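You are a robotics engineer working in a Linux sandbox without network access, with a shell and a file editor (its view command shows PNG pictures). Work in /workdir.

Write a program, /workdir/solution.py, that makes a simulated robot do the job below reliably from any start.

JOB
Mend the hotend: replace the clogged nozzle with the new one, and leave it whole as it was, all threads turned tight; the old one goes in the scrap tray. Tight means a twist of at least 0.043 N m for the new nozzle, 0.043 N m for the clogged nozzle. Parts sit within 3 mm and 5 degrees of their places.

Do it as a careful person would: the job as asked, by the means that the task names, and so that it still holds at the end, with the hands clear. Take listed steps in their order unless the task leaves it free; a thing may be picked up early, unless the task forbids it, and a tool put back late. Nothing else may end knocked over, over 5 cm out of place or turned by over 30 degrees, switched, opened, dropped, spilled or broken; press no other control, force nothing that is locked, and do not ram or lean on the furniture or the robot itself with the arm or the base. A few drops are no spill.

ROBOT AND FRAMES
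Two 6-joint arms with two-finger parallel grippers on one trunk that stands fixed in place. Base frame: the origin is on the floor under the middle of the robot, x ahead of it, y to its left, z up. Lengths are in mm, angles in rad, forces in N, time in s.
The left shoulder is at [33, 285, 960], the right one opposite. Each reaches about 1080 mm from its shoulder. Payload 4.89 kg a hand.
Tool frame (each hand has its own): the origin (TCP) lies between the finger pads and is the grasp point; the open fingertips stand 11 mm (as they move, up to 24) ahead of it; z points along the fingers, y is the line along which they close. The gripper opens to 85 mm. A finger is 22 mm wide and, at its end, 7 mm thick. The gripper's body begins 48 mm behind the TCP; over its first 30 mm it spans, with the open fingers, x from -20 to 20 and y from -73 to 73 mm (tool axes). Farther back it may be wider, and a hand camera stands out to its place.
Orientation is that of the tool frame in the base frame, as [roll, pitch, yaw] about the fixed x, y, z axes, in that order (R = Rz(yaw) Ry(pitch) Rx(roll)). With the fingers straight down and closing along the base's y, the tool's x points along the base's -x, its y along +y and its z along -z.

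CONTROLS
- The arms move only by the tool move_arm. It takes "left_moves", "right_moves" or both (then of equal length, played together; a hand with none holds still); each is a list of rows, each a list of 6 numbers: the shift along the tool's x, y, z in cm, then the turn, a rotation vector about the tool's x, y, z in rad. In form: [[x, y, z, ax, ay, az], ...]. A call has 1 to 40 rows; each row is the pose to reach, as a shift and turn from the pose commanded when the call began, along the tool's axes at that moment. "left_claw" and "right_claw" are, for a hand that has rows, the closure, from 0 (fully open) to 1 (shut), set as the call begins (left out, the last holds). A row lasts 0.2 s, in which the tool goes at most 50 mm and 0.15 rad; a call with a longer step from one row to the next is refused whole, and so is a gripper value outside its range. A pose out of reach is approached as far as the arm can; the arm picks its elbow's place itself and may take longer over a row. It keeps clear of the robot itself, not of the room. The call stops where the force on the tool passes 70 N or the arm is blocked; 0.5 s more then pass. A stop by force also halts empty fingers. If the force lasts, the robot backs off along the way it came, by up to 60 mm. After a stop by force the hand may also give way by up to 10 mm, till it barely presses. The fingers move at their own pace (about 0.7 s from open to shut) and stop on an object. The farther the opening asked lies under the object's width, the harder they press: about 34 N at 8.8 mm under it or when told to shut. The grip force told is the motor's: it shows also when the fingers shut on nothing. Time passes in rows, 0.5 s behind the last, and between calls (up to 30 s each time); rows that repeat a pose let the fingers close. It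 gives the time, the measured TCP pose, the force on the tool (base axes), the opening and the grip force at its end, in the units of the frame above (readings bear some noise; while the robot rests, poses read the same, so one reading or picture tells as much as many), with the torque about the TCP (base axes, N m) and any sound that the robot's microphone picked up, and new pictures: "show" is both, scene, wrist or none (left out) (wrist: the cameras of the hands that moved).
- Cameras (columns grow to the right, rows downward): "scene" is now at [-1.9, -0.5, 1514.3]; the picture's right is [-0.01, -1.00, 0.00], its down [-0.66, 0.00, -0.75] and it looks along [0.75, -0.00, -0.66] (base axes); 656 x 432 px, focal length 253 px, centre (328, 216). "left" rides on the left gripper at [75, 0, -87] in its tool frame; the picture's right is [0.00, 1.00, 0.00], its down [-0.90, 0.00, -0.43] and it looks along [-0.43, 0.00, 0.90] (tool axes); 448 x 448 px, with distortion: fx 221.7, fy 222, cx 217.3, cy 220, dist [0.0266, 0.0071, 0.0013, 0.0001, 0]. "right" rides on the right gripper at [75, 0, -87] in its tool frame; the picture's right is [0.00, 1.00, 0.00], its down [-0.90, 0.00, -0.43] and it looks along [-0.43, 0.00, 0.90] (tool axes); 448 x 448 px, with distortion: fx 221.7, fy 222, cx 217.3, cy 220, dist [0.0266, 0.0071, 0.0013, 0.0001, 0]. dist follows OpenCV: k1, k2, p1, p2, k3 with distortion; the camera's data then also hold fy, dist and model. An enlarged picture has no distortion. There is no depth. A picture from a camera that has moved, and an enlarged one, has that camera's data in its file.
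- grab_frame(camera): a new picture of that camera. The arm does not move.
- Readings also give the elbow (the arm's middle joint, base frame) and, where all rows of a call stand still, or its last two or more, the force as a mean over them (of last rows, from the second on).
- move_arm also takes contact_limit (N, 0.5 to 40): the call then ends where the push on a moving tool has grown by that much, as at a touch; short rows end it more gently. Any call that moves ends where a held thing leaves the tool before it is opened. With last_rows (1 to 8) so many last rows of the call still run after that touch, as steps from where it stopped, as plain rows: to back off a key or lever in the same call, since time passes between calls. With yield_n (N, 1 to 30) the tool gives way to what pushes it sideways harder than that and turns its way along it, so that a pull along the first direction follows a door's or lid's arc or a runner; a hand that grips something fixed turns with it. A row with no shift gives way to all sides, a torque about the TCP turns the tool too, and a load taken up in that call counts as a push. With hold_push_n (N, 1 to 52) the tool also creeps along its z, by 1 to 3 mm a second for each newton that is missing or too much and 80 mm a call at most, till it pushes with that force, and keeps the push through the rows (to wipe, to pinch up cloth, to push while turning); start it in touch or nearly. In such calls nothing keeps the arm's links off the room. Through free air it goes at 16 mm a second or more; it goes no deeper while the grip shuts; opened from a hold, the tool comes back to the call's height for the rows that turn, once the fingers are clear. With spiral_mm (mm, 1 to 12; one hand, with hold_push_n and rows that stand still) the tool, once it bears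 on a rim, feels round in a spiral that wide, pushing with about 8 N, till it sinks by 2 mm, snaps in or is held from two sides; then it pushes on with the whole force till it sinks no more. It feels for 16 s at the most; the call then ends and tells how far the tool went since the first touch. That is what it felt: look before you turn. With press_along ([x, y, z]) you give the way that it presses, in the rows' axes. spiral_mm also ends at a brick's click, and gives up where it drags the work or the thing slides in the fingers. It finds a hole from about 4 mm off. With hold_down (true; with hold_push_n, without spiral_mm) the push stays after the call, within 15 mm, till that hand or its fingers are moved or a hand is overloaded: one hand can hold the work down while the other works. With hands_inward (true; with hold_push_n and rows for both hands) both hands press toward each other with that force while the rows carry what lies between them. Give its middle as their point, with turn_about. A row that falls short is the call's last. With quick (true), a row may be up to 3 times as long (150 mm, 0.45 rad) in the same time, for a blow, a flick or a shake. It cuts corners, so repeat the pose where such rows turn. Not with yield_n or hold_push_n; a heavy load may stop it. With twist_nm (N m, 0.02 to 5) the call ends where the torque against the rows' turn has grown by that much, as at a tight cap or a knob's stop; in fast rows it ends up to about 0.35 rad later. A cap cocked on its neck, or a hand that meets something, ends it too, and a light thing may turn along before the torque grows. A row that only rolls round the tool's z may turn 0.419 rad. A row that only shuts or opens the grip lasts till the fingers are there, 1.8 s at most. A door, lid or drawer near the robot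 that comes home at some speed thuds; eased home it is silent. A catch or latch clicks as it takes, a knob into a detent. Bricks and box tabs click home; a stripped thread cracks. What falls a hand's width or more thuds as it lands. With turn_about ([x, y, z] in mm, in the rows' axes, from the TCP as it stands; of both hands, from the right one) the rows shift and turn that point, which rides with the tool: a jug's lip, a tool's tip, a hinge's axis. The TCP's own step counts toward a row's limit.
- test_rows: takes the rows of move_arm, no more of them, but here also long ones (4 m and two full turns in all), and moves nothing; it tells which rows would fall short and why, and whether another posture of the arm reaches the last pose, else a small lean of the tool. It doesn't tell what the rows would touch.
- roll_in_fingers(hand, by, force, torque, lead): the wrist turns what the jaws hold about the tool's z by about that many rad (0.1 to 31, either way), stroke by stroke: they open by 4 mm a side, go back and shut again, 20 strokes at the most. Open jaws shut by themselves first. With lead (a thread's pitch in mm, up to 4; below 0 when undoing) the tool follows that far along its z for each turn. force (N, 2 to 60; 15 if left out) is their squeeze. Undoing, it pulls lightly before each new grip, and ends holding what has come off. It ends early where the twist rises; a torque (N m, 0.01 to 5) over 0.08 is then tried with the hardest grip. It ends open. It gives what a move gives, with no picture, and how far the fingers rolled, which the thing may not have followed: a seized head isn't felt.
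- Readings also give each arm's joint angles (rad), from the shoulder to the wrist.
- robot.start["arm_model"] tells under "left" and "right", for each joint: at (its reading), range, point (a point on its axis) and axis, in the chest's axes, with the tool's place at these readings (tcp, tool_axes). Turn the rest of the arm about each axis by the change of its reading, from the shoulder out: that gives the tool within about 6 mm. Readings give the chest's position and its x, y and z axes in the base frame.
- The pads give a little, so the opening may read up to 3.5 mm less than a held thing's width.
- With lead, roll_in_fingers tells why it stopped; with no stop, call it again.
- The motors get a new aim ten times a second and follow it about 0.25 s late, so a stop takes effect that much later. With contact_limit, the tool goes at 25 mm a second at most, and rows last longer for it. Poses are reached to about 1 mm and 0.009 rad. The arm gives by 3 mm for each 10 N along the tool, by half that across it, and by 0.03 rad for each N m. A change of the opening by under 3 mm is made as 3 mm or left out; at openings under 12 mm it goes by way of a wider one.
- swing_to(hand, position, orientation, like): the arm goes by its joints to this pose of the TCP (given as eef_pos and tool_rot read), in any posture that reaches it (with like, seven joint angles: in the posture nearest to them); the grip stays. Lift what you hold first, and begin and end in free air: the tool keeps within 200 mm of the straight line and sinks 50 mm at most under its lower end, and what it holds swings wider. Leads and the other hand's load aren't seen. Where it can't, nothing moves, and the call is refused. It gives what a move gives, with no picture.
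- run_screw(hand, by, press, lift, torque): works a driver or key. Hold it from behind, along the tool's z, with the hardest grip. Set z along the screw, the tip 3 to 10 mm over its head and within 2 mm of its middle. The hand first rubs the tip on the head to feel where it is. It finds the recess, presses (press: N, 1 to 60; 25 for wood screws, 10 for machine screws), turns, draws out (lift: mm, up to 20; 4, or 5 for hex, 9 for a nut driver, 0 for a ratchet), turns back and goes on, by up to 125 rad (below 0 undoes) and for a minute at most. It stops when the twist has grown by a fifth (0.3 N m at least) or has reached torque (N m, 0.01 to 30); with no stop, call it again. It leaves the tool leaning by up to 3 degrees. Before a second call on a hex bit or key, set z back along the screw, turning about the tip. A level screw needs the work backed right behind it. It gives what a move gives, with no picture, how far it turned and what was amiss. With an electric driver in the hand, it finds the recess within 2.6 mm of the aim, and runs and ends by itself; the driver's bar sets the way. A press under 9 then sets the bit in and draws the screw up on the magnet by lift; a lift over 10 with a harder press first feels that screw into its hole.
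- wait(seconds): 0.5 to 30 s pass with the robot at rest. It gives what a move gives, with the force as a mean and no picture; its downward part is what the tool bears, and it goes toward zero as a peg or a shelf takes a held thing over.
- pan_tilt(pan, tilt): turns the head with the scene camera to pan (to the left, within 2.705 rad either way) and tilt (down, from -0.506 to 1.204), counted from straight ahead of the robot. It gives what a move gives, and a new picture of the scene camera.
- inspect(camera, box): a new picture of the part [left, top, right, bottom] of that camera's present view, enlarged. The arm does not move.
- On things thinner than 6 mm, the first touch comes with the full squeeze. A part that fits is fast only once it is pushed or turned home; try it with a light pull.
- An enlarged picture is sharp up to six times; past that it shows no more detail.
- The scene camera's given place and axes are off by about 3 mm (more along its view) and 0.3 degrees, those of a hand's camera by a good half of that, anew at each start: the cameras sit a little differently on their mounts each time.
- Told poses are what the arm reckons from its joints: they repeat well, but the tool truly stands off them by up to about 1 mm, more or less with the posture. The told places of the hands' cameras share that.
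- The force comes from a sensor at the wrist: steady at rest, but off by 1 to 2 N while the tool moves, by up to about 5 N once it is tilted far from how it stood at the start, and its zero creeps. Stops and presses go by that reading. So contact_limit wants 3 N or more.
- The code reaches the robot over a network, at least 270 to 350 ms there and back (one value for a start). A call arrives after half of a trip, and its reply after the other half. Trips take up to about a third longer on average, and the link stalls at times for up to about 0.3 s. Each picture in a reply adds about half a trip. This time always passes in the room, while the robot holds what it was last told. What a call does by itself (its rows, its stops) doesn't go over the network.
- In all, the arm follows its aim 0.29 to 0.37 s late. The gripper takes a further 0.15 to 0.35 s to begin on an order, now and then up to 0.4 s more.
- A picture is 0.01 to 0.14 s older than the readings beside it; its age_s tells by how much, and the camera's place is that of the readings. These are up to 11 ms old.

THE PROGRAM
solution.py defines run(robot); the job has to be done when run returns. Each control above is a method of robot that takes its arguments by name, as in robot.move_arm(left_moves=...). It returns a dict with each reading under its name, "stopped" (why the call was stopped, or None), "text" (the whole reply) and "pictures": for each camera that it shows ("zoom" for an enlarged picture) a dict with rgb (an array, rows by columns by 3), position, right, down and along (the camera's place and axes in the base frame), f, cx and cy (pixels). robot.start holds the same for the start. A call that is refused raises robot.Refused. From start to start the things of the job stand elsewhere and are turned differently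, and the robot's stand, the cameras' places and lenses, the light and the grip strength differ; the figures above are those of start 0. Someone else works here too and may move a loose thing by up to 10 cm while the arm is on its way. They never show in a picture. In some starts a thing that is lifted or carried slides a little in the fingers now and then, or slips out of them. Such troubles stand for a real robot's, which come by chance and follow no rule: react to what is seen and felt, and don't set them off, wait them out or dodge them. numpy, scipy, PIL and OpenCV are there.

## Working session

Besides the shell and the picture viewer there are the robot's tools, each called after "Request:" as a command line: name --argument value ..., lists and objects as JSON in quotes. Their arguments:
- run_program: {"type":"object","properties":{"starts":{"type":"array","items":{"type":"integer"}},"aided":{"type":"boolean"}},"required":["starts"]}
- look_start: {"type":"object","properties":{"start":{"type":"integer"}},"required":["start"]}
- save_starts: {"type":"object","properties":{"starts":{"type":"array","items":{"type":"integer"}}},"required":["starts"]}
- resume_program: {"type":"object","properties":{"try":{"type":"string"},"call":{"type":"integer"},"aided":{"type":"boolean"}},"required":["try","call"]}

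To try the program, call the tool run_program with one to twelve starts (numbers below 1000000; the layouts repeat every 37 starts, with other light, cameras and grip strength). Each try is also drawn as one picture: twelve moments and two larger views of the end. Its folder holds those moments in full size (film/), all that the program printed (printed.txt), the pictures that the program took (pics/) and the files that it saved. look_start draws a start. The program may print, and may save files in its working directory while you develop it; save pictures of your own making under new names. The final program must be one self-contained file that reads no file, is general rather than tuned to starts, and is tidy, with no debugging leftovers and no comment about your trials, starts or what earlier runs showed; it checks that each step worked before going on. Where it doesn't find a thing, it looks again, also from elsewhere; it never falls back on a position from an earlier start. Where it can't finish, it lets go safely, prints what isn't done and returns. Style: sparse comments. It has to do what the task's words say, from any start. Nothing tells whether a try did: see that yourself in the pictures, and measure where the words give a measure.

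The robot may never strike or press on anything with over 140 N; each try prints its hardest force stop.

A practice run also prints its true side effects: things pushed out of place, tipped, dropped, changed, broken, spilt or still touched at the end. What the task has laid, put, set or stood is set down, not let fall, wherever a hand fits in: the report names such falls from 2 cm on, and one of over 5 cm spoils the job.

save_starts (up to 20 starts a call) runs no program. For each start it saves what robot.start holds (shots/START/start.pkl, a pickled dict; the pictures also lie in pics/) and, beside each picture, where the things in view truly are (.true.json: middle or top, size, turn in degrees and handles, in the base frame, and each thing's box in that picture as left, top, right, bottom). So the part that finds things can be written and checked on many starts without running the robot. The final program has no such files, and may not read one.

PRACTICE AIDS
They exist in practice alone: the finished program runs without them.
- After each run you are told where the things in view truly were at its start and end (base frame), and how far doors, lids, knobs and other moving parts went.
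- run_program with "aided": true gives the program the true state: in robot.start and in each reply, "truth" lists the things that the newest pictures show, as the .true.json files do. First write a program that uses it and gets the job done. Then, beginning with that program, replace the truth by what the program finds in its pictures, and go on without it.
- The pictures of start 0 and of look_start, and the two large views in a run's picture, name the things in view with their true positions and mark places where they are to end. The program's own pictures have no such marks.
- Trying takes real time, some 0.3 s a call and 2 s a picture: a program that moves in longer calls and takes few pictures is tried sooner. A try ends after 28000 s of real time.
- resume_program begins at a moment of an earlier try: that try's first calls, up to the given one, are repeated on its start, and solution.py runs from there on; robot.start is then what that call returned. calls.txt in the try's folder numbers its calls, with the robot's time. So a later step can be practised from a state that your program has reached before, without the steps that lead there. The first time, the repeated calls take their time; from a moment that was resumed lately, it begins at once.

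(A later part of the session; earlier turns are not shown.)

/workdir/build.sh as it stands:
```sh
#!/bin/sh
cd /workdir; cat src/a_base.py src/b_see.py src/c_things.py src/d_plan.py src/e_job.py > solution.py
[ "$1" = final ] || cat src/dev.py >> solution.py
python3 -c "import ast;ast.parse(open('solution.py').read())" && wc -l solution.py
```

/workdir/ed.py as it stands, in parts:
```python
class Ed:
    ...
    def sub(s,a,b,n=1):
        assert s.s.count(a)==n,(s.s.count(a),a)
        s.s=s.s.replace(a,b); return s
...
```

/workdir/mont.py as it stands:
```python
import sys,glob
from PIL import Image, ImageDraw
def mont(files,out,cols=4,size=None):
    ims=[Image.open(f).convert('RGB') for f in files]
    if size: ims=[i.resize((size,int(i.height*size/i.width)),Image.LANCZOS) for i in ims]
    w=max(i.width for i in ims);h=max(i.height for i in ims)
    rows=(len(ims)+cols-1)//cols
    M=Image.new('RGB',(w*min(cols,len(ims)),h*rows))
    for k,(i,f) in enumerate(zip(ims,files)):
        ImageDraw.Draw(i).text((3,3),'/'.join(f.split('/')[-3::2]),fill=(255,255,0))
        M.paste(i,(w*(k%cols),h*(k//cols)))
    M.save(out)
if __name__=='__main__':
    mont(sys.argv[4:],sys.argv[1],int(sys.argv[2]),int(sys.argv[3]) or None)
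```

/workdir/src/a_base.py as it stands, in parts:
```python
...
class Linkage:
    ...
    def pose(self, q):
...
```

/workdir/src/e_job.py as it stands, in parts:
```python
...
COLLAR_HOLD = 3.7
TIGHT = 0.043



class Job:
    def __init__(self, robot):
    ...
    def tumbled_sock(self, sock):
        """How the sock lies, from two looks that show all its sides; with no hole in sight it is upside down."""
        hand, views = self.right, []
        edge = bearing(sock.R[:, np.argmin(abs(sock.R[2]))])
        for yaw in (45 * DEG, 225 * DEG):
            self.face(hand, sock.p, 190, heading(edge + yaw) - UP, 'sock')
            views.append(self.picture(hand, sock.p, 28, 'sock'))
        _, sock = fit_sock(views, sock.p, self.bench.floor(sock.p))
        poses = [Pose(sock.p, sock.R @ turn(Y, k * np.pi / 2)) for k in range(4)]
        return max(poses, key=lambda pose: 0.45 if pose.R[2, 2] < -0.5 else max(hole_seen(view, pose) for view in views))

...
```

```bash
cd /workdir; cat src/e_job.py | sed -n 341,660p; cat src/dev.py; cat lg.sh sm.sh ed.py
```

```text
        return held

    def take_any_way(self, kind, nozzle):
        """Take a lying nozzle with whichever hand and pinch there is room for."""
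        for hand in (self.right, self.left):
            if plan := self.find_pinch(hand, nozzle, FOR_CARRYING):
                return self.pinch(hand, kind, nozzle, *plan)
        raise Trouble(f'the fingers have no room at the {kind} nozzle')

    def lay_out(self, hand):
        """Lay a held nozzle on the open table, if possible so that it can be taken for insertion."""
        bench = self.bench
        spots = bench.spots(bench.hotend.p + (-100, -30 if hand is self.right else 60, 0), [bench.sock.p])
        out = bearing(bench.hotend.p - self.right.linkage.base)

        def handy(place):
            return all(self.find_pinch(self.right, lying([*place @ (UP * COLLAR_RADIUS), bearing(place.R[:, 0]) + a, 0]),
                                       FOR_INSERTION[:1]) for a in (-0.2, 0.2))

        goal = (self.carry(hand, [upright([*spot, out + a * DEG]) for spot in spots for a in (-40, 40, -65, 65)], handy)
                or self.carry(hand, [upright([*spot, a * DEG]) for spot in spots for a in range(0, 360, 20)]))
        self.set_down(hand, goal)

    def lift_sock(self):
        bench, hand = self.bench, self.right
        sock = bench.sock = self.spot_sock()
        floor = sock.p[2] - resting_sock(sock.R).p[2]
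        obstacles = self.obstacles(hand, without='sock', clear_of=sock @ box((-8, 8), (-8, 8), [0]))
        for (margin, gap), (tool, width, rest) in itertools.product(((4, 18), (1.5, 9)), sock_grips(sock)):
            if workable(hand, obstacles, tool, width + gap, floor, margin):
                break
        else:
            raise Trouble('the fingers have no room at the sock')
        self.travel(hand, tool + UP * 42, width + gap)
        self.approach(hand, tool)
        if hand.grip(width - 6) > width + 3 or not hand.holds():
            raise Trouble('the sock was not taken')
        held = hand.pose.inverse() @ sock
        hand.load, bench.sock = Load('sock', held, bounds(held @ box(*SOCK_LIMITS[0])), [rest], width + 18), None
        self.shift(hand, UP * 36, 4)

    def put_sock_aside(self):
        bench, hand = self.bench, self.right
        spots = bench.spots(bench.hotend.p + (-100, -110, 0), [pose.p for pose in self.loose.values() if pose])
        turns = sorted(range(-150, 181, 30), key=abs)
        self.set_down(hand, self.carry(hand, [upright([*spot, a * DEG]) for spot in spots for a in turns]))

    # The steps

    def take_sock_off(self):
        found = [pair for view in self.views for pair in nozzle_candidates(view, 'new', self.bench.level)]
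        self.loose['new'] = max(found, key=first, default=(0, None))[1]
        if not self.holder('sock'):
            self.lift_sock()
        self.put_sock_aside()

    def grip_collar(self, kind):
        """Take the collar of the nozzle that stands in the block."""
        hand, hotend = self.right, self.bench.hotend
        goal = self.upright_over(hotend.p + UP * (BLOCK_TOP + COLLAR_HOLD + fingertip(0)), bearing(hotend.R[:, 0]))
        self.travel(hand, goal + UP * 32, 26)
        self.approach(hand, goal)
        width = hand.grip(0)
        if width < 2.5:
            self.bench.seated, self.loose[kind] = False, None
        if not 11 < width < 14.5:
            raise Trouble(f'the {kind} nozzle is not in the block')

    def unscrew(self):
        hand = self.right
        self.grip_collar('clogged')
        if 'come off' not in hand.roll(by=-31, force=30, lead=-1):
            raise Trouble('the clogged nozzle does not come off')
        hand.grip(0)
        held = Pose(UP * (fingertip(0) + COLLAR_HOLD - COLLAR_HALF - 0.8), np.eye(3))
        rests = []
        for tilt, roll in itertools.product((50, 40, 30, 15), (np.pi, 0)):
            R = pointing(0, tilt * DEG, roll)
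            rests.append(Pose(-R[:, 2] * (held.p[2] + [8, 0, TUBE_END]) + UP * 2 * abs(R[2, 0]), R))
        hand.load = Load('clogged', held, bounds(held @ box(*NOZZLE_LIMITS)), rests, 24)
        self.shift(hand, UP * 36, 4)
        self.bench.seated = False

    def lay_in_tray(self):
        bench, hand = self.bench, self.right
        self.spot_tray(hand)
        tray = bench.tray
        out = bearing(tray.p - hand.linkage.base)
        spots = tray @ [(x, y, TRAY_FLOOR) for x, y in ((0, 0), (18, 0), (-18, 0), (0, 10), (0, -10))]
        goal = self.carry(hand, [upright([*spot, out + a * DEG]) for spot in spots for a in (20, -20, 0, 45, -45, 75, -75)])
        _, share = refine([self.picture(hand, tray.p, 90, 'tray')], TRAY, tray, (2, 2, 0), (0, 0, 0.03))
        if share < 0.3:
            raise Trouble('the scrap tray is not where it was')
        self.set_down(hand, goal)

    def remove_clogged(self):
        bench = self.bench
        if bench.seated and not self.holder('clogged'):
            self.unscrew()
        bench.seated = False
        for _ in range(6):
            if self.left.load:
                self.lay_out(self.left)
            if self.right.load:
                self.lay_in_tray()
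            nozzle = self.spot_nozzle('clogged')
            if not bench.in_tray(nozzle.p):
                self.spot_tray(self.hand_for(nozzle.p))
            if bench.in_tray(nozzle.p):
                return
            self.take_any_way('clogged', nozzle)
        raise Trouble('the clogged nozzle does not get into the tray')

    def fetch_new(self):
        """Get the new nozzle into the right hand, leaning for insertion. Gives its pose in the tool frame."""
        for _ in range(6):
            if hand := self.holder('new'):
                self.lay_out(hand)
            nozzle = self.spot_nozzle('new')
            if plan := self.find_pinch(self.right, nozzle, FOR_INSERTION):
                if held := self.pinch(self.right, 'new', nozzle, *plan):
                    return held
            else:
                self.take_any_way('new', nozzle)
        raise Trouble('the new nozzle cannot be taken')

    def sight_nozzle(self, held):
        """Measure the held nozzle against the block, from the hand's own camera and from the side."""
        bench, hand = self.bench, self.right
        middle = (hand.pose @ held.p + bench.hotend.p + UP * 50) / 2
        own, side = hand.picture(middle, 40), self.left.picture(middle, 45)
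        side.screens += hand.boxes()
        hotend, _ = refine([own], COLUMN, bench.hotend, 0.7, 0, 2)
        seen, share = refine([side], COLUMN, hotend, 2, 0, 4)
        side.place = side.place + (hotend.p - seen.p)
        pose = hand.pose @ held
        pose, share = refine([own, side], NOZZLES['new'], pose, 3, (0.1, 0.1, 0))
        if share < 0.5:
            raise Trouble('the new nozzle is not seen in the fingers')
        return hotend.p + UP * BLOCK_TOP, hand.pose.inverse() @ pose

    def insert(self):
        bench, hand = self.bench, self.right
        held = self.fetch_new()
        bore = bench.hotend.p + UP * BLOCK_TOP
        way = bearing(bore - hand.linkage.base) + 10 * DEG

        def tube_at(height):
            R = pointing(way, 45 * DEG)
            axis = R @ held.R[:, 2]
            R = Rotation.from_rotvec(np.cross(axis, -UP)).as_matrix() @ R
            return Pose(bore + UP * height - R @ (held @ (UP * TUBE_END)), R)

        self.travel(hand, tube_at(30))
        self.approach(hand, tube_at(12))
        self.face(self.left, bore + UP * 10, 190, heading(way - 105 * DEG) - UP * 0.45, 'nozzle')
        for _ in range(5):
            bore, held = self.sight_nozzle(held)
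            offset, lean = hand.pose.apart(tube_at(12))
            if offset > 3 or lean > 0.06:
                self.approach(hand, tube_at(12))
                continue
            self.approach(hand, tube_at(2.5))
            hand.touch(tube_at(-11.5).p - hand.pose.p, step=2)
            if hand.pose.p[2] < tube_at(-7).p[2]:
                break
            self.approach(hand, tube_at(12))
        else:
            raise Trouble('the new nozzle does not find the bore')
        self.let_go(hand)
        bench.seated, self.loose['new'] = True, None
        self.shift(hand, -hand.pose.R[:, 2] * 45)
        self.park(self.left)

    def nozzle_height(self):
        """How far the new nozzle's collar stands over the block."""
        bench, hand = self.bench, self.right
        guess = Pose(bench.hotend.p + UP * (BLOCK_TOP + COLLAR_HALF + 2), pointing())
        self.face(hand, guess.p, 180, heading(bearing(guess.p - hand.linkage.base)) - UP * 0.7, 'nozzle')
        view = hand.picture(guess.p - UP * 12, 35)
        hotend, _ = refine([view], COLUMN, bench.hotend, 1, 0, 2)
        pose, share = refine([view], NOZZLES['new'][:2], guess + (hotend.p - bench.hotend.p), (0.3, 0.3, 4), 0, 5)
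        if share < 0.4:
            raise Trouble('the new nozzle is not seen in the block')
        return pose.p[2] - COLLAR_HALF - hotend.p[2] - BLOCK_TOP

    def tighten(self):
        hand = self.right
        self.grip_collar('new')
        if 'twist' not in hand.roll(by=31, force=20, lead=0.3, torque=0.1):
            raise Trouble('the new nozzle does not come tight')
        hand.grip(0)
        rest = hand.torque[2]
        hand.line(hand.pose @ Pose((0, 0, 0), turn(UP, 0.05)))
        twist = hand.torque[2] - rest
        self.move(hand, [hand.pose] * 3, 26)
        self.shift(hand, UP * 36)
        if twist < TIGHT * 1.5 or self.nozzle_height() > 2:
            raise Trouble('the new nozzle is not home and tight')

    def fit_new(self):
        if not self.bench.seated:
            self.insert()
        self.tighten()

    def sock_in_hand(self):
        """The held sock's pose in the tool frame. It is soft, and no wider than the fingers are open."""
        hand = self.right
        guess = hand.pose @ hand.load.pose
        model = [(SOCK[0][0] * [1, min(hand.opening / SOCK_SIZE[1], 1), 1], 'orange')]
        pose, share = refine([hand.picture(guess.p, 30)], model, guess, (4, 4, 1), 0.05, 6)
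        if share < 0.5:
            raise Trouble('the sock is askew in the fingers')
        return hand.pose.inverse() @ pose

    def push_sock_on(self):
        hand, seat = self.right, self.bench.seat
        goal = self.upright_over(seat.p, bearing(seat.R[:, 0]))
        self.travel(hand, goal + UP * 58)
        goal = goal - goal.R @ (self.sock_in_hand().p * [1, 0, 1])
        self.approach(hand, goal + UP * 30)
        hand.touch(-UP * 24, step=2)
        for _ in range(3):
            if hand.holds():
                hand.follow([hand.pose] * 12, hold_push_n=25, spiral_mm=4)
            if 'snap' in hand.text or hand.pose.p[2] < goal.p[2] + 2:
                break
        self.let_go(hand)
        self.bench.sock = seat
        self.shift(hand, UP * 43)

    def press_sock(self):
        """Press on the sock's top, a fingertip on either side of the nozzle."""
        hand, seat = self.right, self.bench.seat
        goal = self.upright_over(seat.p + UP * (SOCK_SIZE[2] / 2 + fingertip(12)), bearing(seat.R[:, 0]))
        self.travel(hand, goal + UP * 25, 12)
        self.lower(hand, goal, 5)
        hand.follow([hand.pose] * 12, hold_push_n=30)
        self.shift(hand, UP * 30)

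    def put_sock_on(self):
        hand, seat = self.right, self.bench.seat
        for _ in range(6):
            if hand.load:
                self.put_sock_aside()
            self.lift_sock()
            if min(abs(hand.load.pose.R[1, 1]), -hand.load.pose.R[2, 2]) > 0.99:
                break
        else:
            raise Trouble('the sock cannot be stood upright')
        self.push_sock_on()
        for _ in range(3):
            proud = self.measure_sock(seat).p[2] - seat.p[2] if self.sock_on_hotend() else np.inf
            if proud < 0.6:
                return
            if proud > 4:
                break
            self.press_sock()
        raise Trouble('the sock is not home')

    def recover(self):
        """After a mishap: note what has been lost, and get the hands into free air."""
        bench, reply = self.bench, self.robot.wait(seconds=2)
        for hand in self.hands:
            hand.read(reply)
            if hand.load and not hand.holds():
                x, y, _ = hand.pose @ hand.load.pose.p
                self.note(hand.load.name, lying([x, y, bench.level + COLLAR_RADIUS, 0, 0]))
                hand.load = None
            elif hand.holds() and not hand.load:
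                hand.grip(hand.opening + 12)
            if clearance(self.obstacles(hand), hand.pose, hand.limits()) < 20:
                hand.line(hand.pose + UP * 40, step=6, contact_limit=12)

    def attempt(self, step, tries=6):
        """Tells whether the step worked out in the end."""
        for n in range(tries):
            try:
                if n:
                    self.recover()
                if n in (2, 4) and self.views:
                    self.survey()
                step()
                return True
            except (Trouble, self.robot.Refused) as trouble:
                print(f'{step.__name__}: {trouble}')
        return False

    def free_hands(self):
        for hand in self.hands:
            if hand.load and hand.load.name == 'sock':
                self.put_sock_aside()
            elif hand.load:
                self.lay_out(hand)
            self.park(hand)

    def run(self):
        steps = [(self.find_bench, 'find the hotend'),
                 (self.take_sock_off, 'take the sock off'),
                 (self.remove_clogged, 'unscrew the clogged nozzle and lay it in the scrap tray'),
                 (self.fit_new, 'screw the new nozzle in tight'),
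                 (self.put_sock_on, 'put the sock back on')]
        while steps and self.attempt(steps[0][0]):
            del steps[0]
        if steps:
            self.recover()
        self.attempt(self.free_hands)
        print('Not done: ' + '; '.join(what for _, what in steps) if steps else 'The hotend is mended.')


def run(robot):
    Job(robot).run()


# ---- dev harness
import os, pickle, sys, time, traceback
np.set_printoptions(precision=1, suppress=True, linewidth=200)
_LOG = open('log.txt', 'w')
def log(*a):
    print(*a, file=_LOG); _LOG.flush()
def _chain(depth=2, n=3):
    who = sys._getframe(depth); chain = []
    while who and len(chain) < n:
        c = who.f_code.co_name
        if c not in ('follow', 'line', 'move', 'run', '_run', 'refine', '<listcomp>', '<genexpr>', 'picture', 'fit_nozzle'): chain.append(c)
        if c == 'run': break
        who = who.f_back
    return '<'.join(chain)
class _Spy:
    def __init__(s, robot):
        s._r = robot; s.start = robot.start; s.Refused = robot.Refused; s.n = 0; s.truth = robot.start.get('truth', []); s.cpu = time.process_time()
    def __getattr__(s, name):
        fn = getattr(s._r, name)
        def call(**k):
            s.n += 1
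            cpu = time.process_time() - s.cpu
            r = fn(**k)
            s.cpu = time.process_time()
            if r.get('truth'): s.truth = r['truth']
            side = k.get('hand') or ('left' if 'left_moves' in k else 'right' if 'right_moves' in k else None)
            slow = f'cpu {cpu:.0f}' if cpu > 3 else ''
            if side:
                t = [l[:170] for l in r['text'].split('\n') if not l.startswith(('t:', 'left_', 'right_', 'chest', 'head pan')) and 'joints allow' not in l]
                t = ['TOUCH' if 'changed by as much as was asked' in l else l for l in t]
                log(f"#{s.n} {r['t']:.0f} {side[0].upper()} {_chain()}", np.array(r[side + '_eef_pos']), 'F', np.array(r[side + '_contact_force']), 'tz', r[side + '_torque'][2], 'o', r[side + '_opening'], r[side + '_grasp_force'], t or '', slow)
            else:
                tr = [(t['name'][:6], t['centre']) for t in r.get('truth') or [] if t['name'] in ('new nozzle', 'silicone sock', 'clogged nozzle', 'scrap tray')]
                log(f"#{s.n} {name} {k.get('camera', '')} {_chain()}", tr or '', slow)
            return r
        return call
_view_init = View.__init__
def _vi(self, picture):
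    _view_init(self, picture); self.rgb = picture['rgb']; self.n = _SPY[0].n
View.__init__ = _vi
_fit = fit; _SPY = []; _FITS = []
def fit(views, model, place, start, spread, span=4.0):
    x, share = _fit(views, model, place, start, spread, span)
    pose = place(x); who = _chain(2, 2)
    if share > 0.6 or 'candidates' not in who and 'nozzle_near' not in who:
        log('   fit', who, [v.n for v in views], pose.p, 'moved', pose.p - place(np.array(start, float)).p, 'turn', round(pose.apart(place(np.array(start, float)))[1] / DEG, 1), 'share', round(share, 2))
        for v in views:
            if not hasattr(v, 'drawn'): v.drawn = v.rgb.copy()
            for c, _ in model:
                h = cv2.convexHull(v.project(pose @ c).astype(np.float32))
                cv2.polylines(v.drawn, [(h * 16).astype(np.int32)], True, (0, 255, 255) if share > 0.6 else (255, 0, 255), 1, cv2.LINE_AA, 4)
            cv2.imwrite(f'fit_{v.n:03d}.jpg', v.drawn[..., ::-1])
    return x, share
_trouble = Trouble.__init__
def _ti(self, *a):
    _trouble(self, *a); log('!! TROUBLE', a, _chain(2, 4))
Trouble.__init__ = _ti
_run = run
def run(robot):
    _SPY.append(_Spy(robot))
    try: _run(_SPY[0])
    except Exception:
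        log(traceback.format_exc()); print(traceback.format_exc()[-300:])
#!/bin/sh
# lg.sh RUNDIR [grep]: compact log
sed -e "s/\[('.*//" -e 's/  */ /g' -e 's/\[ /[/g' runs/$1/log.txt | grep -v '^#[0-9]* inspect' | cut -c1-${W:-230}
#!/bin/sh
# sm.sh RUNNO: troubles and notable stops of each start
for d in /workdir/runs/$1_start*; do echo "== $(basename $d) $(tail -1 $d/printed.txt)"; grep -E "TROUBLE|stopped|heard|Error" $d/log.txt | grep -vE "rose to the torque|come off its thread|heard: pop|heard: snap" | sed -e 's/  */ /g' | cut -c1-${W:-260} | head -${N:-12}; done
class Ed:
    def __init__(s,name): s.f='/workdir/src/'+name; s.s=open(s.f).read()
    def sub(s,a,b,n=1):
        assert s.s.count(a)==n,(s.s.count(a),a)
        s.s=s.s.replace(a,b); return s
    def between(s,a,b,new):
        i=s.s.index(a); j=s.s.index(b,i) if b else len(s.s)
        s.s=s.s[:i]+new+s.s[j:]; return s
    def __enter__(s): return s
    def __exit__(s,t,*a):
        if t is None: open(s.f,'w').write(s.s)
```

```bash
cd /workdir; python3 - <<'E'
from ed import Ed
with Ed('e_job.py') as e:
    e.sub("0.45 if pose.R[2, 2] < -0.5","0.7 if pose.R[2, 2] < -0.5")
    e.sub("TIGHT = 0.043\n\n\n\n","TIGHT = 0.043\n\n\n")
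E
./build.sh
```

```text
1503 solution.py
```

Request:
run_program --starts '[27,13,1,6,16,17]' --aided true

```text
start 27: the program ran to its end; ended at 550 s after 118 calls; force stops 0; side effects: none; picture: runs/022_start27/film.png
truly, at the start (base frame, mm): new nozzle middle [850.0, -68.0, 751.0], turned -101.0 degrees; silicone sock middle [823.0, -52.0, 811.0], turned -90.0 degrees; scrap top [938.0, -133.0, 744.0], turned -107.0 degrees; brown mailer left front ear middle [704.0, -474.0, 741.0], turned to -0.0 degrees (shut 90.0, open 0.0); bearing pack middle [783.0, -302.0, 748.0], turned -6.0 degrees; brown mailer left inner wall middle [784.0, -400.0, 741.0], turned to 0.0 degrees (shut 90.0, open 0.0); brown mailer left wall top middle [784.0, -432.0, 741.0], turned to 0.0 degrees (shut 90.0, open 0.0); brown mailer left outer wall middle [784.0, -464.0, 741.0], turned to -0.0 degrees (shut 90.0, open 0.0); brown mailer front wall middle [703.0, -582.0, 741.0], turned to 0.0 degrees (shut 90.0, open 0.0); brown mailer middle [784.0, -582.0, 741.0], turned -90.0 degrees; brown mailer left back ear middle [864.0, -474.0, 741.0], turned to 0.0 degrees (shut 90.0, open 0.0)
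truly, at the end (base frame, mm): new nozzle middle [823.0, -52.0, 807.0], turned 161.0 degrees; silicone sock middle [823.0, -52.0, 811.0], turned -90.0 degrees; scrap top [938.0, -133.0, 744.0], turned -107.0 degrees; brown mailer front wall middle [703.0, -582.0, 741.0], turned to 0.0 degrees (shut 90.0, open 0.0); brown mailer left front ear middle [704.0, -474.0, 741.0], turned to -0.0 degrees (shut 90.0, open 0.0); brown mailer right front ear middle [704.0, -690.0, 741.0], turned to -0.0 degrees (shut 90.0, open 0.0); brown mailer middle [784.0, -582.0, 741.0], turned -90.0 degrees; brown mailer left outer wall middle [784.0, -464.0, 741.0], turned to -0.0 degrees (shut 90.0, open 0.0); brown mailer right outer wall middle [784.0, -700.0, 741.0], turned to -0.0 degrees (shut 90.0, open 0.0); brown mailer left wall top middle [784.0, -432.0, 741.0], turned to 0.0 degrees (shut 90.0, open 0.0); brown mailer right wall top middle [784.0, -732.0, 741.0], turned to 0.0 degrees (shut 90.0, open 0.0); brown mailer left inner wall middle [784.0, -400.0, 741.0], turned to 0.0 degrees (shut 90.0, open 0.0)
truly, parts that move: brown mailer left front ear turns from 90 (shut) to 0 (open) degrees: -0 at the start, -0 to -0 on the way, -0 at the end; brown mailer left inner wall turns from 90 (shut) to 0 (open) degrees: 0 at the start, 0 to 0 on the way, 0 at the end; brown mailer left wall top turns from 90 (shut) to 0 (open) degrees: 0 at the start, 0 to 0 on the way, 0 at the end; brown mailer left outer wall turns from 90 (shut) to 0 (open) degrees: -0 at the start, -0 to -0 on the way, -0 at the end; brown mailer front wall turns from 90 (shut) to 0 (open) degrees: 0 at the start, 0 to 0 on the way, 0 at the end; brown mailer left back ear turns from 90 (shut) to 0 (open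) degrees: 0 at the start, 0 to 0 on the way, 0 at the end; brown mailer right front ear turns from 90 (shut) to 0 (open) degrees: -0 at the start, -0 to -0 on the way, -0 at the end; brown mailer right outer wall turns from 90 (shut) to 0 (open) degrees: -0 at the start, -0 to -0 on the way, -0 at the end
The hotend is mended.

start 13: the program ran to its end; ended at 588 s after 136 calls; force stops 0; side effects: none; picture: runs/022_start13/film.png
truly, at the start (base frame, mm): silicone sock middle [823.0, -52.0, 811.0], turned -90.0 degrees; scrap top [937.0, 81.0, 744.0], turned 156.0 degrees; bearing pack middle [783.0, -302.0, 748.0], turned -6.0 degrees; brown mailer left front ear middle [704.0, -474.0, 741.0], turned to -0.0 degrees (shut 90.0, open 0.0); brown mailer left inner wall middle [784.0, -400.0, 741.0], turned to 0.0 degrees (shut 90.0, open 0.0); brown mailer left wall top middle [784.0, -432.0, 741.0], turned to 0.0 degrees (shut 90.0, open 0.0)
truly, at the end (base frame, mm): new nozzle middle [823.0, -52.0, 807.0], turned -155.0 degrees; silicone sock middle [823.0, -52.0, 811.0], turned -90.0 degrees; scrap top [937.0, 81.0, 744.0], turned 156.0 degrees; brown mailer front wall middle [703.0, -582.0, 741.0], turned to 0.0 degrees (shut 90.0, open 0.0); brown mailer left front ear middle [704.0, -474.0, 741.0], turned to -0.0 degrees (shut 90.0, open 0.0); brown mailer right front ear middle [704.0, -690.0, 741.0], turned to -0.0 degrees (shut 90.0, open 0.0); brown mailer middle [784.0, -582.0, 741.0], turned -90.0 degrees; brown mailer left outer wall middle [784.0, -464.0, 741.0], turned to -0.0 degrees (shut 90.0, open 0.0); brown mailer right outer wall middle [784.0, -700.0, 741.0], turned to -0.0 degrees (shut 90.0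, open 0.0); brown mailer left wall top middle [784.0, -432.0, 741.0], turned to 0.0 degrees (shut 90.0, open 0.0); brown mailer right wall top middle [784.0, -732.0, 741.0], turned to 0.0 degrees (shut 90.0, open 0.0); brown mailer left inner wall middle [784.0, -400.0, 741.0], turned to 0.0 degrees (shut 90.0, open 0.0)
truly, parts that move: brown mailer left front ear turns from 90 (shut) to 0 (open) degrees: -0 at the start, -0 to -0 on the way, -0 at the end; brown mailer left inner wall turns from 90 (shut) to 0 (open) degrees: 0 at the start, 0 to 0 on the way, 0 at the end; brown mailer left wall top turns from 90 (shut) to 0 (open) degrees: 0 at the start, 0 to 0 on the way, 0 at the end; brown mailer front wall turns from 90 (shut) to 0 (open) degrees: 0 at the start, 0 to 0 on the way, 0 at the end; brown mailer right front ear turns from 90 (shut) to 0 (open) degrees: -0 at the start, -0 to -0 on the way, -0 at the end; brown mailer left outer wall turns from 90 (shut) to 0 (open) degrees: -0 at the start, -0 to -0 on the way, -0 at the end; brown mailer right outer wall turns from 90 (shut) to 0 (open) degrees: -0 at the start, -0 to -0 on the way, -0 at the end; brown mailer right wall top turns from 90 (shut) to 0 (open) degrees: 0 at the start, 0 to 0 on the way, 0 at the end
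The hotend is mended.

start 1: the program ran to its end; ended at 607 s after 133 calls; force stops 0; side effects: none; picture: runs/022_start1/film.png
truly, at the start (base frame, mm): new nozzle middle [1006.0, 69.0, 746.0], turned 155.0 degrees; silicone sock middle [823.0, -152.0, 811.0], turned -90.0 degrees; scrap top [953.0, -292.0, 744.0], turned -114.0 degrees; bearing pack middle [783.0, -402.0, 748.0], turned -6.0 degrees; brown mailer left front ear middle [704.0, -574.0, 741.0], turned to -0.0 degrees (shut 90.0, open 0.0); brown mailer left inner wall middle [784.0, -500.0, 741.0], turned to 0.0 degrees (shut 90.0, open 0.0); brown mailer left wall top middle [784.0, -532.0, 741.0], turned to 0.0 degrees (shut 90.0, open 0.0); brown mailer left outer wall middle [784.0, -564.0, 741.0], turned to -0.0 degrees (shut 90.0, open 0.0); brown mailer front wall middle [703.0, -682.0, 741.0], turned to 0.0 degrees (shut 90.0, open 0.0); brown mailer left back ear middle [864.0, -574.0, 741.0], turned to 0.0 degrees (shut 90.0, open 0.0); brown mailer middle [784.0, -682.0, 741.0], turned -90.0 degrees
truly, at the end (base frame, mm): new nozzle middle [823.0, -152.0, 807.0], turned -161.0 degrees; silicone sock middle [823.0, -152.0, 811.0], turned -90.0 degrees; scrap top [953.0, -292.0, 744.0], turned -114.0 degrees; brown mailer left front ear middle [704.0, -574.0, 741.0], turned to -0.0 degrees (shut 90.0, open 0.0); brown mailer front wall middle [703.0, -682.0, 741.0], turned to 0.0 degrees (shut 90.0, open 0.0); brown mailer left outer wall middle [784.0, -564.0, 741.0], turned to -0.0 degrees (shut 90.0, open 0.0); brown mailer left wall top middle [784.0, -532.0, 741.0], turned to 0.0 degrees (shut 90.0, open 0.0); brown mailer left inner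 wall middle [784.0, -500.0, 741.0], turned to 0.0 degrees (shut 90.0, open 0.0); brown mailer right front ear middle [704.0, -790.0, 741.0], turned to -0.0 degrees (shut 90.0, open 0.0); brown mailer middle [784.0, -682.0, 741.0], turned -90.0 degrees; bearing pack middle [783.0, -402.0, 748.0], turned -6.0 degrees
truly, parts that move: brown mailer left front ear turns from 90 (shut) to 0 (open) degrees: -0 at the start, -0 to -0 on the way, -0 at the end; brown mailer left inner wall turns from 90 (shut) to 0 (open) degrees: 0 at the start, 0 to 0 on the way, 0 at the end; brown mailer left wall top turns from 90 (shut) to 0 (open) degrees: 0 at the start, 0 to 0 on the way, 0 at the end; brown mailer left outer wall turns from 90 (shut) to 0 (open) degrees: -0 at the start, -0 to -0 on the way, -0 at the end; brown mailer front wall turns from 90 (shut) to 0 (open) degrees: 0 at the start, 0 to 0 on the way, 0 at the end; brown mailer left back ear turns from 90 (shut) to 0 (open) degrees: 0 at the start, 0 to 0 on the way, 0 at the end; brown mailer right front ear turns from 90 (shut) to 0 (open) degrees: -0 at the start, -0 to -0 on the way, -0 at the end; brown mailer left lid wing turns from 90 (shut) to 0 (open) degrees: 0 at the start, 0 to 0 on the way, 0 at the end
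remove_clogged: the clogged nozzle does not come off
The hotend is mended.

start 6: the program ran to its end; ended at 551 s after 123 calls; force stops 0; side effects: none; picture: runs/022_start6/film.png
truly, at the start (base frame, mm): new nozzle middle [685.0, 110.0, 746.0], turned 99.0 degrees; silicone sock middle [773.0, -102.0, 811.0], turned -90.0 degrees; scrap top [850.0, -148.0, 744.0], turned -103.0 degrees; bearing pack middle [733.0, -352.0, 748.0], turned -6.0 degrees; brown mailer left inner wall middle [734.0, -450.0, 741.0], turned to 0.0 degrees (shut 90.0, open 0.0); brown mailer left front ear middle [654.0, -524.0, 741.0], turned to -0.0 degrees (shut 90.0, open 0.0); brown mailer left wall top middle [734.0, -482.0, 741.0], turned to 0.0 degrees (shut 90.0, open 0.0); brown mailer left outer wall middle [734.0, -514.0, 741.0], turned to -0.0 degrees (shut 90.0, open 0.0); scrap tray middle [850.0, -148.0, 751.0], turned -103.0 degrees; brown mailer left back ear middle [814.0, -524.0, 741.0], turned to 0.0 degrees (shut 90.0, open 0.0); brown mailer front wall middle [653.0, -632.0, 741.0], turned to 0.0 degrees (shut 90.0, open 0.0)
truly, at the end (base frame, mm): new nozzle middle [773.0, -102.0, 807.0], turned 112.0 degrees; silicone sock middle [773.0, -102.0, 811.0], turned -90.0 degrees; clogged nozzle middle [840.0, -156.0, 751.0], turned 127.0 degrees; scrap top [850.0, -148.0, 744.0], turned -103.0 degrees; brown mailer left front ear middle [654.0, -524.0, 741.0], turned to -0.0 degrees (shut 90.0, open 0.0); brown mailer front wall middle [653.0, -632.0, 741.0], turned to 0.0 degrees (shut 90.0, open 0.0); brown mailer right front ear middle [654.0, -740.0, 741.0], turned to -0.0 degrees (shut 90.0, open 0.0); brown mailer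 left outer wall middle [734.0, -514.0, 741.0], turned to -0.0 degrees (shut 90.0, open 0.0); brown mailer middle [734.0, -632.0, 741.0], turned -90.0 degrees; brown mailer left wall top middle [734.0, -482.0, 741.0], turned to 0.0 degrees (shut 90.0, open 0.0); brown mailer left inner wall middle [734.0, -450.0, 741.0], turned to 0.0 degrees (shut 90.0, open 0.0); brown mailer right outer wall middle [734.0, -750.0, 741.0], turned to -0.0 degrees (shut 90.0, open 0.0); bearing pack middle [733.0, -352.0, 748.0], turned -6.0 degrees; brown mailer right wall top middle [734.0, -782.0, 741.0], turned to 0.0 degrees (shut 90.0, open 0.0); brown mailer left back ear middle [814.0, -524.0, 741.0], turned to 0.0 degrees (shut 90.0, open 0.0); brown mailer back wall middle [816.0, -632.0, 741.0], turned to -0.0 degrees (shut 90.0, open 0.0)
truly, parts that move: brown mailer left inner wall turns from 90 (shut) to 0 (open) degrees: 0 at the start, 0 to 0 on the way, 0 at the end; brown mailer left front ear turns from 90 (shut) to 0 (open) degrees: -0 at the start, -0 to -0 on the way, -0 at the end; brown mailer left wall top turns from 90 (shut) to 0 (open) degrees: 0 at the start, 0 to 0 on the way, 0 at the end; brown mailer left outer wall turns from 90 (shut) to 0 (open) degrees: -0 at the start, -0 to -0 on the way, -0 at the end; brown mailer left back ear turns from 90 (shut) to 0 (open) degrees: 0 at the start, 0 to 0 on the way, 0 at the end; brown mailer front wall turns from 90 (shut) to 0 (open) degrees: 0 at the start, 0 to 0 on the way, 0 at the end; brown mailer right front ear turns from 90 (shut) to 0 (open) degrees: -0 at the start, -0 to -0 on the way, -0 at the end; brown mailer right outer wall turns from 90 (shut) to 0 (open) degrees: -0 at the start,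 -0 to -0 on the way, -0 at the end
The hotend is mended.

start 16: the program ran to its end; ended at 588 s after 142 calls; force stops 0; side effects: none; picture: runs/022_start16/film.png
truly, at the start (base frame, mm): new nozzle middle [929.0, 8.0, 746.0], turned -146.0 degrees; silicone sock middle [823.0, -52.0, 811.0], turned -90.0 degrees; scrap top [865.0, -179.0, 744.0], turned -75.0 degrees; brown mailer left front ear middle [704.0, -474.0, 741.0], turned to -0.0 degrees (shut 90.0, open 0.0); bearing pack middle [783.0, -302.0, 748.0], turned -6.0 degrees; brown mailer left inner wall middle [784.0, -400.0, 741.0], turned to 0.0 degrees (shut 90.0, open 0.0); brown mailer left wall top middle [784.0, -432.0, 741.0], turned to 0.0 degrees (shut 90.0, open 0.0); brown mailer left outer wall middle [784.0, -464.0, 741.0], turned to -0.0 degrees (shut 90.0, open 0.0); brown mailer front wall middle [703.0, -582.0, 741.0], turned to 0.0 degrees (shut 90.0, open 0.0); brown mailer middle [784.0, -582.0, 741.0], turned -90.0 degrees
truly, at the end (base frame, mm): new nozzle middle [823.0, -52.0, 807.0], turned -133.0 degrees; silicone sock middle [823.0, -52.0, 811.0], turned -90.0 degrees; scrap top [865.0, -179.0, 744.0], turned -75.0 degrees; brown mailer front wall middle [703.0, -582.0, 741.0], turned to 0.0 degrees (shut 90.0, open 0.0); brown mailer left front ear middle [704.0, -474.0, 741.0], turned to -0.0 degrees (shut 90.0, open 0.0); brown mailer right front ear middle [704.0, -690.0, 741.0], turned to -0.0 degrees (shut 90.0, open 0.0); brown mailer middle [784.0, -582.0, 741.0], turned -90.0 degrees; brown mailer left outer wall middle [784.0, -464.0, 741.0], turned to -0.0 degrees (shut 90.0, open 0.0); brown mailer right outer wall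 middle [784.0, -700.0, 741.0], turned to -0.0 degrees (shut 90.0, open 0.0); brown mailer left wall top middle [784.0, -432.0, 741.0], turned to 0.0 degrees (shut 90.0, open 0.0); brown mailer right wall top middle [784.0, -732.0, 741.0], turned to 0.0 degrees (shut 90.0, open 0.0); brown mailer left inner wall middle [784.0, -400.0, 741.0], turned to 0.0 degrees (shut 90.0, open 0.0)
truly, parts that move: brown mailer left front ear turns from 90 (shut) to 0 (open) degrees: -0 at the start, -0 to -0 on the way, -0 at the end; brown mailer left inner wall turns from 90 (shut) to 0 (open) degrees: 0 at the start, 0 to 0 on the way, 0 at the end; brown mailer left wall top turns from 90 (shut) to 0 (open) degrees: 0 at the start, 0 to 0 on the way, 0 at the end; brown mailer left outer wall turns from 90 (shut) to 0 (open) degrees: -0 at the start, -0 to -0 on the way, -0 at the end; brown mailer front wall turns from 90 (shut) to 0 (open) degrees: 0 at the start, 0 to 0 on the way, 0 at the end; brown mailer right front ear turns from 90 (shut) to 0 (open) degrees: -0 at the start, -0 to -0 on the way, -0 at the end; brown mailer right outer wall turns from 90 (shut) to 0 (open) degrees: -0 at the start, -0 to -0 on the way, -0 at the end; brown mailer right wall top turns from 90 (shut) to 0 (open) degrees: 0 at the start, 0 to 0 on the way, 0 at the end
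find_bench: the sock on the hotend is not made out
The hotend is mended.

start 17: the program ran to its end; ended at 557 s after 119 calls; force stops 0; side effects: none; picture: runs/022_start17/film.png
truly, at the start (base frame, mm): new nozzle middle [701.0, 158.0, 746.0], turned 113.0 degrees; silicone sock middle [773.0, -52.0, 811.0], turned -90.0 degrees; scrap top [897.0, 26.0, 744.0], turned 99.0 degrees; bearing pack middle [733.0, -302.0, 748.0], turned -6.0 degrees; brown mailer left inner wall middle [734.0, -400.0, 741.0], turned to 0.0 degrees (shut 90.0, open 0.0)
truly, at the end (base frame, mm): new nozzle middle [773.0, -52.0, 807.0], turned -176.0 degrees; silicone sock middle [773.0, -52.0, 811.0], turned -90.0 degrees; scrap top [897.0, 26.0, 744.0], turned 99.0 degrees; brown mailer front wall middle [653.0, -582.0, 741.0], turned to 0.0 degrees (shut 90.0, open 0.0); brown mailer left front ear middle [654.0, -474.0, 741.0], turned to -0.0 degrees (shut 90.0, open 0.0); brown mailer right front ear middle [654.0, -690.0, 741.0], turned to -0.0 degrees (shut 90.0, open 0.0); brown mailer middle [734.0, -582.0, 741.0], turned -90.0 degrees; brown mailer left outer wall middle [734.0, -464.0, 741.0], turned to -0.0 degrees (shut 90.0, open 0.0); brown mailer right outer wall middle [734.0, -700.0, 741.0], turned to -0.0 degrees (shut 90.0, open 0.0); brown mailer left wall top middle [734.0, -432.0, 741.0], turned to 0.0 degrees (shut 90.0, open 0.0); brown mailer right wall top middle [734.0, -732.0, 741.0], turned to 0.0 degrees (shut 90.0, open 0.0); brown mailer left inner wall middle [734.0, -400.0, 741.0], turned to 0.0 degrees (shut 90.0, open 0.0); brown mailer right inner wall middle [734.0, -764.0, 741.0], turned to 0.0 degrees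 (shut 90.0, open 0.0); brown mailer back wall middle [816.0, -582.0, 741.0], turned to -0.0 degrees (shut 90.0, open 0.0); brown mailer left back ear middle [814.0, -474.0, 741.0], turned to 0.0 degrees (shut 90.0, open 0.0); brown mailer right back ear middle [814.0, -690.0, 741.0], turned to 0.0 degrees (shut 90.0, open 0.0)
truly, parts that move: brown mailer left inner wall turns from 90 (shut) to 0 (open) degrees: 0 at the start, 0 to 0 on the way, 0 at the end; brown mailer front wall turns from 90 (shut) to 0 (open) degrees: 0 at the start, 0 to 0 on the way, 0 at the end; brown mailer left front ear turns from 90 (shut) to 0 (open) degrees: -0 at the start, -0 to -0 on the way, -0 at the end; brown mailer right front ear turns from 90 (shut) to 0 (open) degrees: -0 at the start, -0 to -0 on the way, -0 at the end; brown mailer left outer wall turns from 90 (shut) to 0 (open) degrees: -0 at the start, -0 to -0 on the way, -0 at the end; brown mailer right outer wall turns from 90 (shut) to 0 (open) degrees: -0 at the start, -0 to -0 on the way, -0 at the end; brown mailer left wall top turns from 90 (shut) to 0 (open) degrees: 0 at the start, 0 to 0 on the way, 0 at the end; brown mailer right wall top turns from 90 (shut) to 0 (open) degrees: 0 at the start, 0 to 0 on the way, 0 at the end
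The hotend is mended.
```

```bash
cd /workdir; ./sm.sh 022; for d in runs/022_start*; do echo $d; grep -o "('clogge', [^)]*)" $d/log.txt | tail -1; done; W=330 ./lg.sh 022_start1 | grep -n -A3 -B3 "unscrew" | grep -v fit | head -30; ./lg.sh 022_start16 | head -50
```

```text
== 022_start1 The hotend is mended.
#37 175 R roll<unscrew<remove_clogged [ 824.9 -153.2 846.1] F [4.3 0.4 0.5] tz -0.01 o 6.4 39.0 ['fingers rolled: 0.0', 'strokes: 0', 'stopped: the grip shut on nothing'] 
!! TROUBLE ('the clogged nozzle does not come off',) unscrew<remove_clogged<attempt
== 022_start13 The hotend is mended.
== 022_start16 The hotend is mended.
!! TROUBLE ('the sock on the hotend is not made out',) measure_sock<find_bench<attempt
== 022_start17 The hotend is mended.
== 022_start27 The hotend is mended.
== 022_start6 The hotend is mended.
runs/022_start1
('clogge', [941.0, -299.0, 751.0])
runs/022_start13
('clogge', [934.0, 78.0, 751.0])
runs/022_start16
('clogge', [863.0, -181.0, 751.0])
runs/022_start17
('clogge', [891.0, 20.0, 751.0])
runs/022_start27
('clogge', [926.0, -143.0, 750.0])
runs/022_start6
('clogge', [840.0, -156.0, 751.0])
30-#30 74 R touch<lower<set_down [724.6 -268.4 767.4] F [0.7 0.2 1.4] tz -0.01 o 26.7 24.1 ['TOUCH'] 
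31-#31 76 R let_go<set_down<put_sock_aside [724.6 -268.4 767.4] F [0.3 0.1 0.8] tz 0.0 o 45.2 0.1 
32-#32 79 R shift<set_down<put_sock_aside [724.5 -268.6 812.7] F [-0.7 0.5 0.9] tz -0.02 o 45.2 0.0 
33:#33 83 R travel<grip_collar<unscrew [822.5 -152.5 871.1] F [-0.1 0.5 0.7] tz 0.0 o 26.4 0.1 
34:#34 86 R approach<grip_collar<unscrew [823.6 -152.9 839. ] F [0.5 -0.4 0.5] tz -0.01 o 26.4 0.0 
35:#35 88 R grip<grip_collar<unscrew [823.6 -152.4 839.1] F [0.3 2.9 0.5] tz 0.02 o 12.8 39.7 
36:#36 158 R roll<unscrew<remove_clogged [823.4 -152.6 842.2] F [-0.3 1.5 0.9] tz -0.02 o 19.7 0.0 ['fingers rolled: -15.359', 'strokes: 6'] 
37:#37 175 R roll<unscrew<remove_clogged [824.9 -153.2 846.1] F [4.3 0.4 0.5] tz -0.01 o 6.4 39.0 ['fingers rolled: 0.0', 'strokes: 0', 'stopped: the grip shut on nothing'] 
38:!! TROUBLE ('the clogged nozzle does not come off',) unscrew<remove_clogged<attempt
39-#38 wait recover<attempt 
40-#39 181 R grip<recover<attempt [824.1 -153.2 845.6] F [0.6 0.9 0.3] tz 0.0 o 18.0 0.1 
41-#40 183 R recover<attempt [824.1 -152.9 885.6] F [1. 0.3 0. ] tz -0.02 o 18.0 0.0 
42:#41 185 R travel<grip_collar<unscrew [823.4 -153.7 870.6] F [0.5 1. 0.5] tz 0.0 o 26.1 0.0 
43:#42 188 R approach<grip_collar<unscrew [823.9 -152.6 839.5] F [0.6 0.8 0.3] tz 0.0 o 26.1 0.1 
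44:#43 190 R grip<grip_collar<unscrew [823.7 -152.1 839.6] F [0.8 0.4 0.4] tz -0.01 o 12.8 39.2 
45:#44 243 R roll<unscrew<remove_clogged [823.7 -152.7 846.7] F [0.9 0.9 -0.4] tz -0.01 o 12.8 40.2 ['fingers rolled: -12.217', 'strokes: 5', 'stopped: it has come off its thread and is still held'] 
46:#45 244 R grip<unscrew<remove_clogged [823.7 -152.7 846.6] F [0.8 0.8 -0.5] tz -0.01 o 12.8 39.9 
47:#46 248 R shift<unscrew<remove_clogged [823.5 -152.9 882.6] F [0.3 1. -0.6] tz -0.02 o 12.8 39.8 
48-#47 251 R face<spot_tray<lay_in_tray [937.8 -265.5 931.7] F [1. 1. -0.2] tz -0.12 o 12.8 40.0 
50-#49 260 R carry<lay_in_tray<remove_clogged [945.4 -291.3 842.7] F [0.8 0.8 1.9] tz -0.04 o 12.8 39.3 
#1 4 L travel<find_bench<attempt [480. 450.1 1019.8] F [-0.1 -0.6 -0.1] tz 0.01 o 85.2 0.0 
#2 7 R travel<find_bench<attempt [479.9 -570.2 1019.3] F [0.2 0.3 0. ] tz 0.0 o 85.2 0.1 
#3 pan_tilt find_bench<attempt 
#4 pan_tilt find_bench<attempt 
#5 grab_frame scene scene_views<find_bench<attempt 
 fit find_bench<attempt [6] [818.4 -58.5 740. ] moved [1.3 0.1 -0. ] turn 0.2 share 0.83
#7 16 L face<overview<find_bench [795.8 73.8 977.7] F [0.7 0.6 -0.2] tz -0.01 o 85.2 0.0 
 fit calibrate<find_bench [9, 10] [796.3 75.5 978.8] moved [0.5 1.7 1.1] turn 0.0 share 0.97
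#11 23 L travel<park<find_bench [479.2 448.9 1020.7] F [0.3 -0.1 0.1] tz 0.02 o 85.2 0.1 
#12 28 R face<overview<find_bench [815.3 -183.1 984.1] F [0. -0.6 0.3] tz 0.02 o 85.2 0.1 
 fit calibrate<find_bench [14, 15] [814.7 -183.5 987.4] moved [-0.6 -0.4 3.3] turn 0.0 share 1.0
 fit find_bench<attempt [13] [824.6 -52.3 739.5] moved [6.2 6.3 -0.5] turn 0.4 share 0.55
#16 33 R travel<measure_sock<find_bench [823.6 -52.6 868.9] F [0.3 0. 0.2] tz 0.0 o 85.2 0.0 
 fit measure_sock<find_bench [17] [822.5 -52.1 811.8] moved [-2.1 0.2 1. ] turn 0.7 share 1.0
#18 42 R travel<measure_sock<find_bench [823.5 -52. 869.7] F [0. 0.2 0. ] tz 0.0 o 85.2 0.0 
 fit measure_sock<find_bench [17, 19] [824.3 -52.3 812.5] moved [1.7 -0.2 0.7] turn 0.2 share 0.69
#20 47 R travel<measure_sock<find_bench [823.4 -52.1 871. ] F [0.2 0.4 0. ] tz -0.01 o 85.2 0.1 
 fit measure_sock<find_bench [17, 19, 21] [823.5 -52. 812.8] moved [-0.7 0.3 0.4] turn 2.5 share 0.48
!! TROUBLE ('the sock on the hotend is not made out',) measure_sock<find_bench<attempt
#22 wait recover<attempt 
#23 52 L travel<find_bench<attempt [479.5 450.7 1019.9] F [0.2 -0.6 0.2] tz 0.01 o 85.2 0.1 
#24 58 R travel<find_bench<attempt [481.9 -571.4 1019.5] F [0.4 0. 0. ] tz 0.01 o 85.2 0.1 
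#25 pan_tilt find_bench<attempt 
#26 pan_tilt find_bench<attempt 
#27 grab_frame scene scene_views<find_bench<attempt 
 fit find_bench<attempt [28] [818.3 -58.4 740. ] moved [1.4 0.2 -0. ] turn 0.5 share 0.81
#29 67 L face<overview<find_bench [795.1 72.2 976.4] F [0.8 0.1 -0.3] tz 0.0 o 85.2 0.1 
 fit calibrate<find_bench [31, 32] [795.2 72.4 976.5] moved [0.1 0.2 0.1] turn 0.0 share 1.0
#33 73 L travel<park<find_bench [479.4 449.7 1019.4] F [0.5 0.1 0. ] tz 0.01 o 85.2 0.0 
#34 78 R face<overview<find_bench [813.2 -181.8 984. ] F [0. -0.8 0.3] tz 0.01 o 85.2 0.1 
 fit calibrate<find_bench [36, 37] [813. -181.7 983.5] moved [-0.2 0.1 -0.5] turn 0.0 share 1.0
 fit find_bench<attempt [35] [824.5 -52.3 739.5] moved [6.2 6.1 -0.5] turn 0.0 share 0.57
#38 83 R travel<measure_sock<find_bench [823.8 -51.9 868.6] F [0.3 -0.1 0.5] tz 0.02 o 85.2 0.1 
 fit measure_sock<find_bench [39] [823.3 -52. 812.3] moved [-1.2 0.3 1.6] turn 0.5 share 1.0
#40 92 R travel<measure_sock<find_bench [823.6 -52.3 870.2] F [0.2 0.2 0.3] tz 0.0 o 85.2 0.0 
 fit measure_sock<find_bench [39, 41] [823.7 -52.1 812.8] moved [0.4 -0.1 0.5] turn 0.2 share 0.96
#42 98 R travel<measure_sock<find_bench [823.3 -52.2 871.3] F [-0.1 -0.2 -0.4] tz 0.0 o 85.2 0.2 
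 fit measure_sock<find_bench [39, 41, 43] [823.6 -51.9 812.7] moved [-0. 0.2 -0. ] turn 0.2 share 0.78
 fit find_tray<chart [28, 30, 35] [864.2 -180.2 741.5] moved [-0.5 0.7 -0. ] turn 0.3 share 0.83
#44 100 R travel<sock_on_hotend<spot_sock [823.7 -51.9 878.6] F [-0.1 0.2 -0.1] tz -0.01 o 45.2 0.1 
 fit sock_on_hotend<spot_sock [45] [823.6 -51.4 812.5] moved [-0. 0.5 -0.2] turn 1.0 share 1.0
 fit sock_on_hotend<spot_sock [45] [823.5 -51.4 812.8] moved [-0.2 0.5 -4.9] turn 0.6 share 1.0
 fit sock_on_hotend<spot_sock [45] [823.3 -51.4 813.1] moved [-0.3 0.5 -9.6] turn 0.4 share 1.0
#46 102 R travel<lift_sock<take_sock_off [823.7 -52. 870.4] F [0. 0. 0.1] tz 0.0 o 45.2 0.1 
#47 106 R approach<lift_sock<take_sock_off [823.8 -51.8 829. ] F [0.1 0. 0.1] tz 0.0 o 45.2 0.0 
#48 108 R grip<lift_sock<take_sock_off [823.8 -51.9 829.2] F [0. -0.1 0.1] tz 0.03 o 27.2 28.0 
#49 111 R shift<lift_sock<take_sock_off [823.6 -52. 864.6] F [0.3 0.1 -0.2] tz -0.02 o 27.2 28.2 ['heard: pop'] 
#50 115 R carry<put_sock_aside<take_sock_off [725. -167.4 802.7] F [0.2 -0.2 -0.3] tz -0.01 o 27.2 27.7 
#51 118 R approach<lower<set_down [724.2 -167.9 780.9] F [0.2 0.2 0.3] tz 0.0 o 27.2 28.1 
#52 121 R touch<lower<set_down [724.9 -168.1 768. ] F [0. 0. 1.1] tz 0.0 o 27.2 27.7 ['TOUCH'] 
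```

```bash
cd /workdir; d=runs/022_start16; python3 mont.py /tmp/m.png 3 400 $d/fit_017.jpg $d/fit_019.jpg $d/fit_021.jpg $d/fit_039.jpg $d/fit_041.jpg $d/fit_043.jpg; cat rp.py; ls $d/pics | head -40
```

```text
# offline: load pictures of a run
import json,numpy as np,cv2,glob
from PIL import Image
exec(open('src/a_base.py').read()); exec(open('src/b_see.py').read()); exec(open('src/c_things.py').read())
np.set_printoptions(precision=2,suppress=True,linewidth=170)
def pic(run,name):
    j=json.load(open(f'runs/{run}/pics/{name}.json')); rgb=np.array(Image.open(f'runs/{run}/pics/{name}.png').convert('RGB'))
    return j,rgb
def view(run,name):
    j,rgb=pic(run,name); v=View(dict(j,rgb=rgb)); v.rgb=rgb; return v
def draw(v,model,pose,im=None,col=(0,255,255)):
    if im is None: im=v.rgb.copy()
    for c,_ in model:
        h=cv2.convexHull(v.project(pose@c).astype(np.float32))
        cv2.polylines(im,[(h*16).astype(np.int32)],True,col,1,cv2.LINE_AA,4)
    return im
000_left.json
000_left.png
000_right.json
000_right.png
000_scene.json
000_scene.png
004_scene.json
004_scene.png
005_scene.json
005_scene.png
006_scene.json
006_scene.png
007_zoom.json
007_zoom.png
010_zoom.json
010_zoom.png
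011_zoom.json
011_zoom.png
012_zoom.json
012_zoom.png
017_zoom.json
017_zoom.png
018_zoom.json
018_zoom.png
019_zoom.json
019_zoom.png
021_zoom.json
021_zoom.png
024_zoom.json
024_zoom.png
027_zoom.json
027_zoom.png
032_scene.json
032_scene.png
033_scene.json
033_scene.png
034_scene.json
034_scene.png
035_zoom.json
035_zoom.png
```

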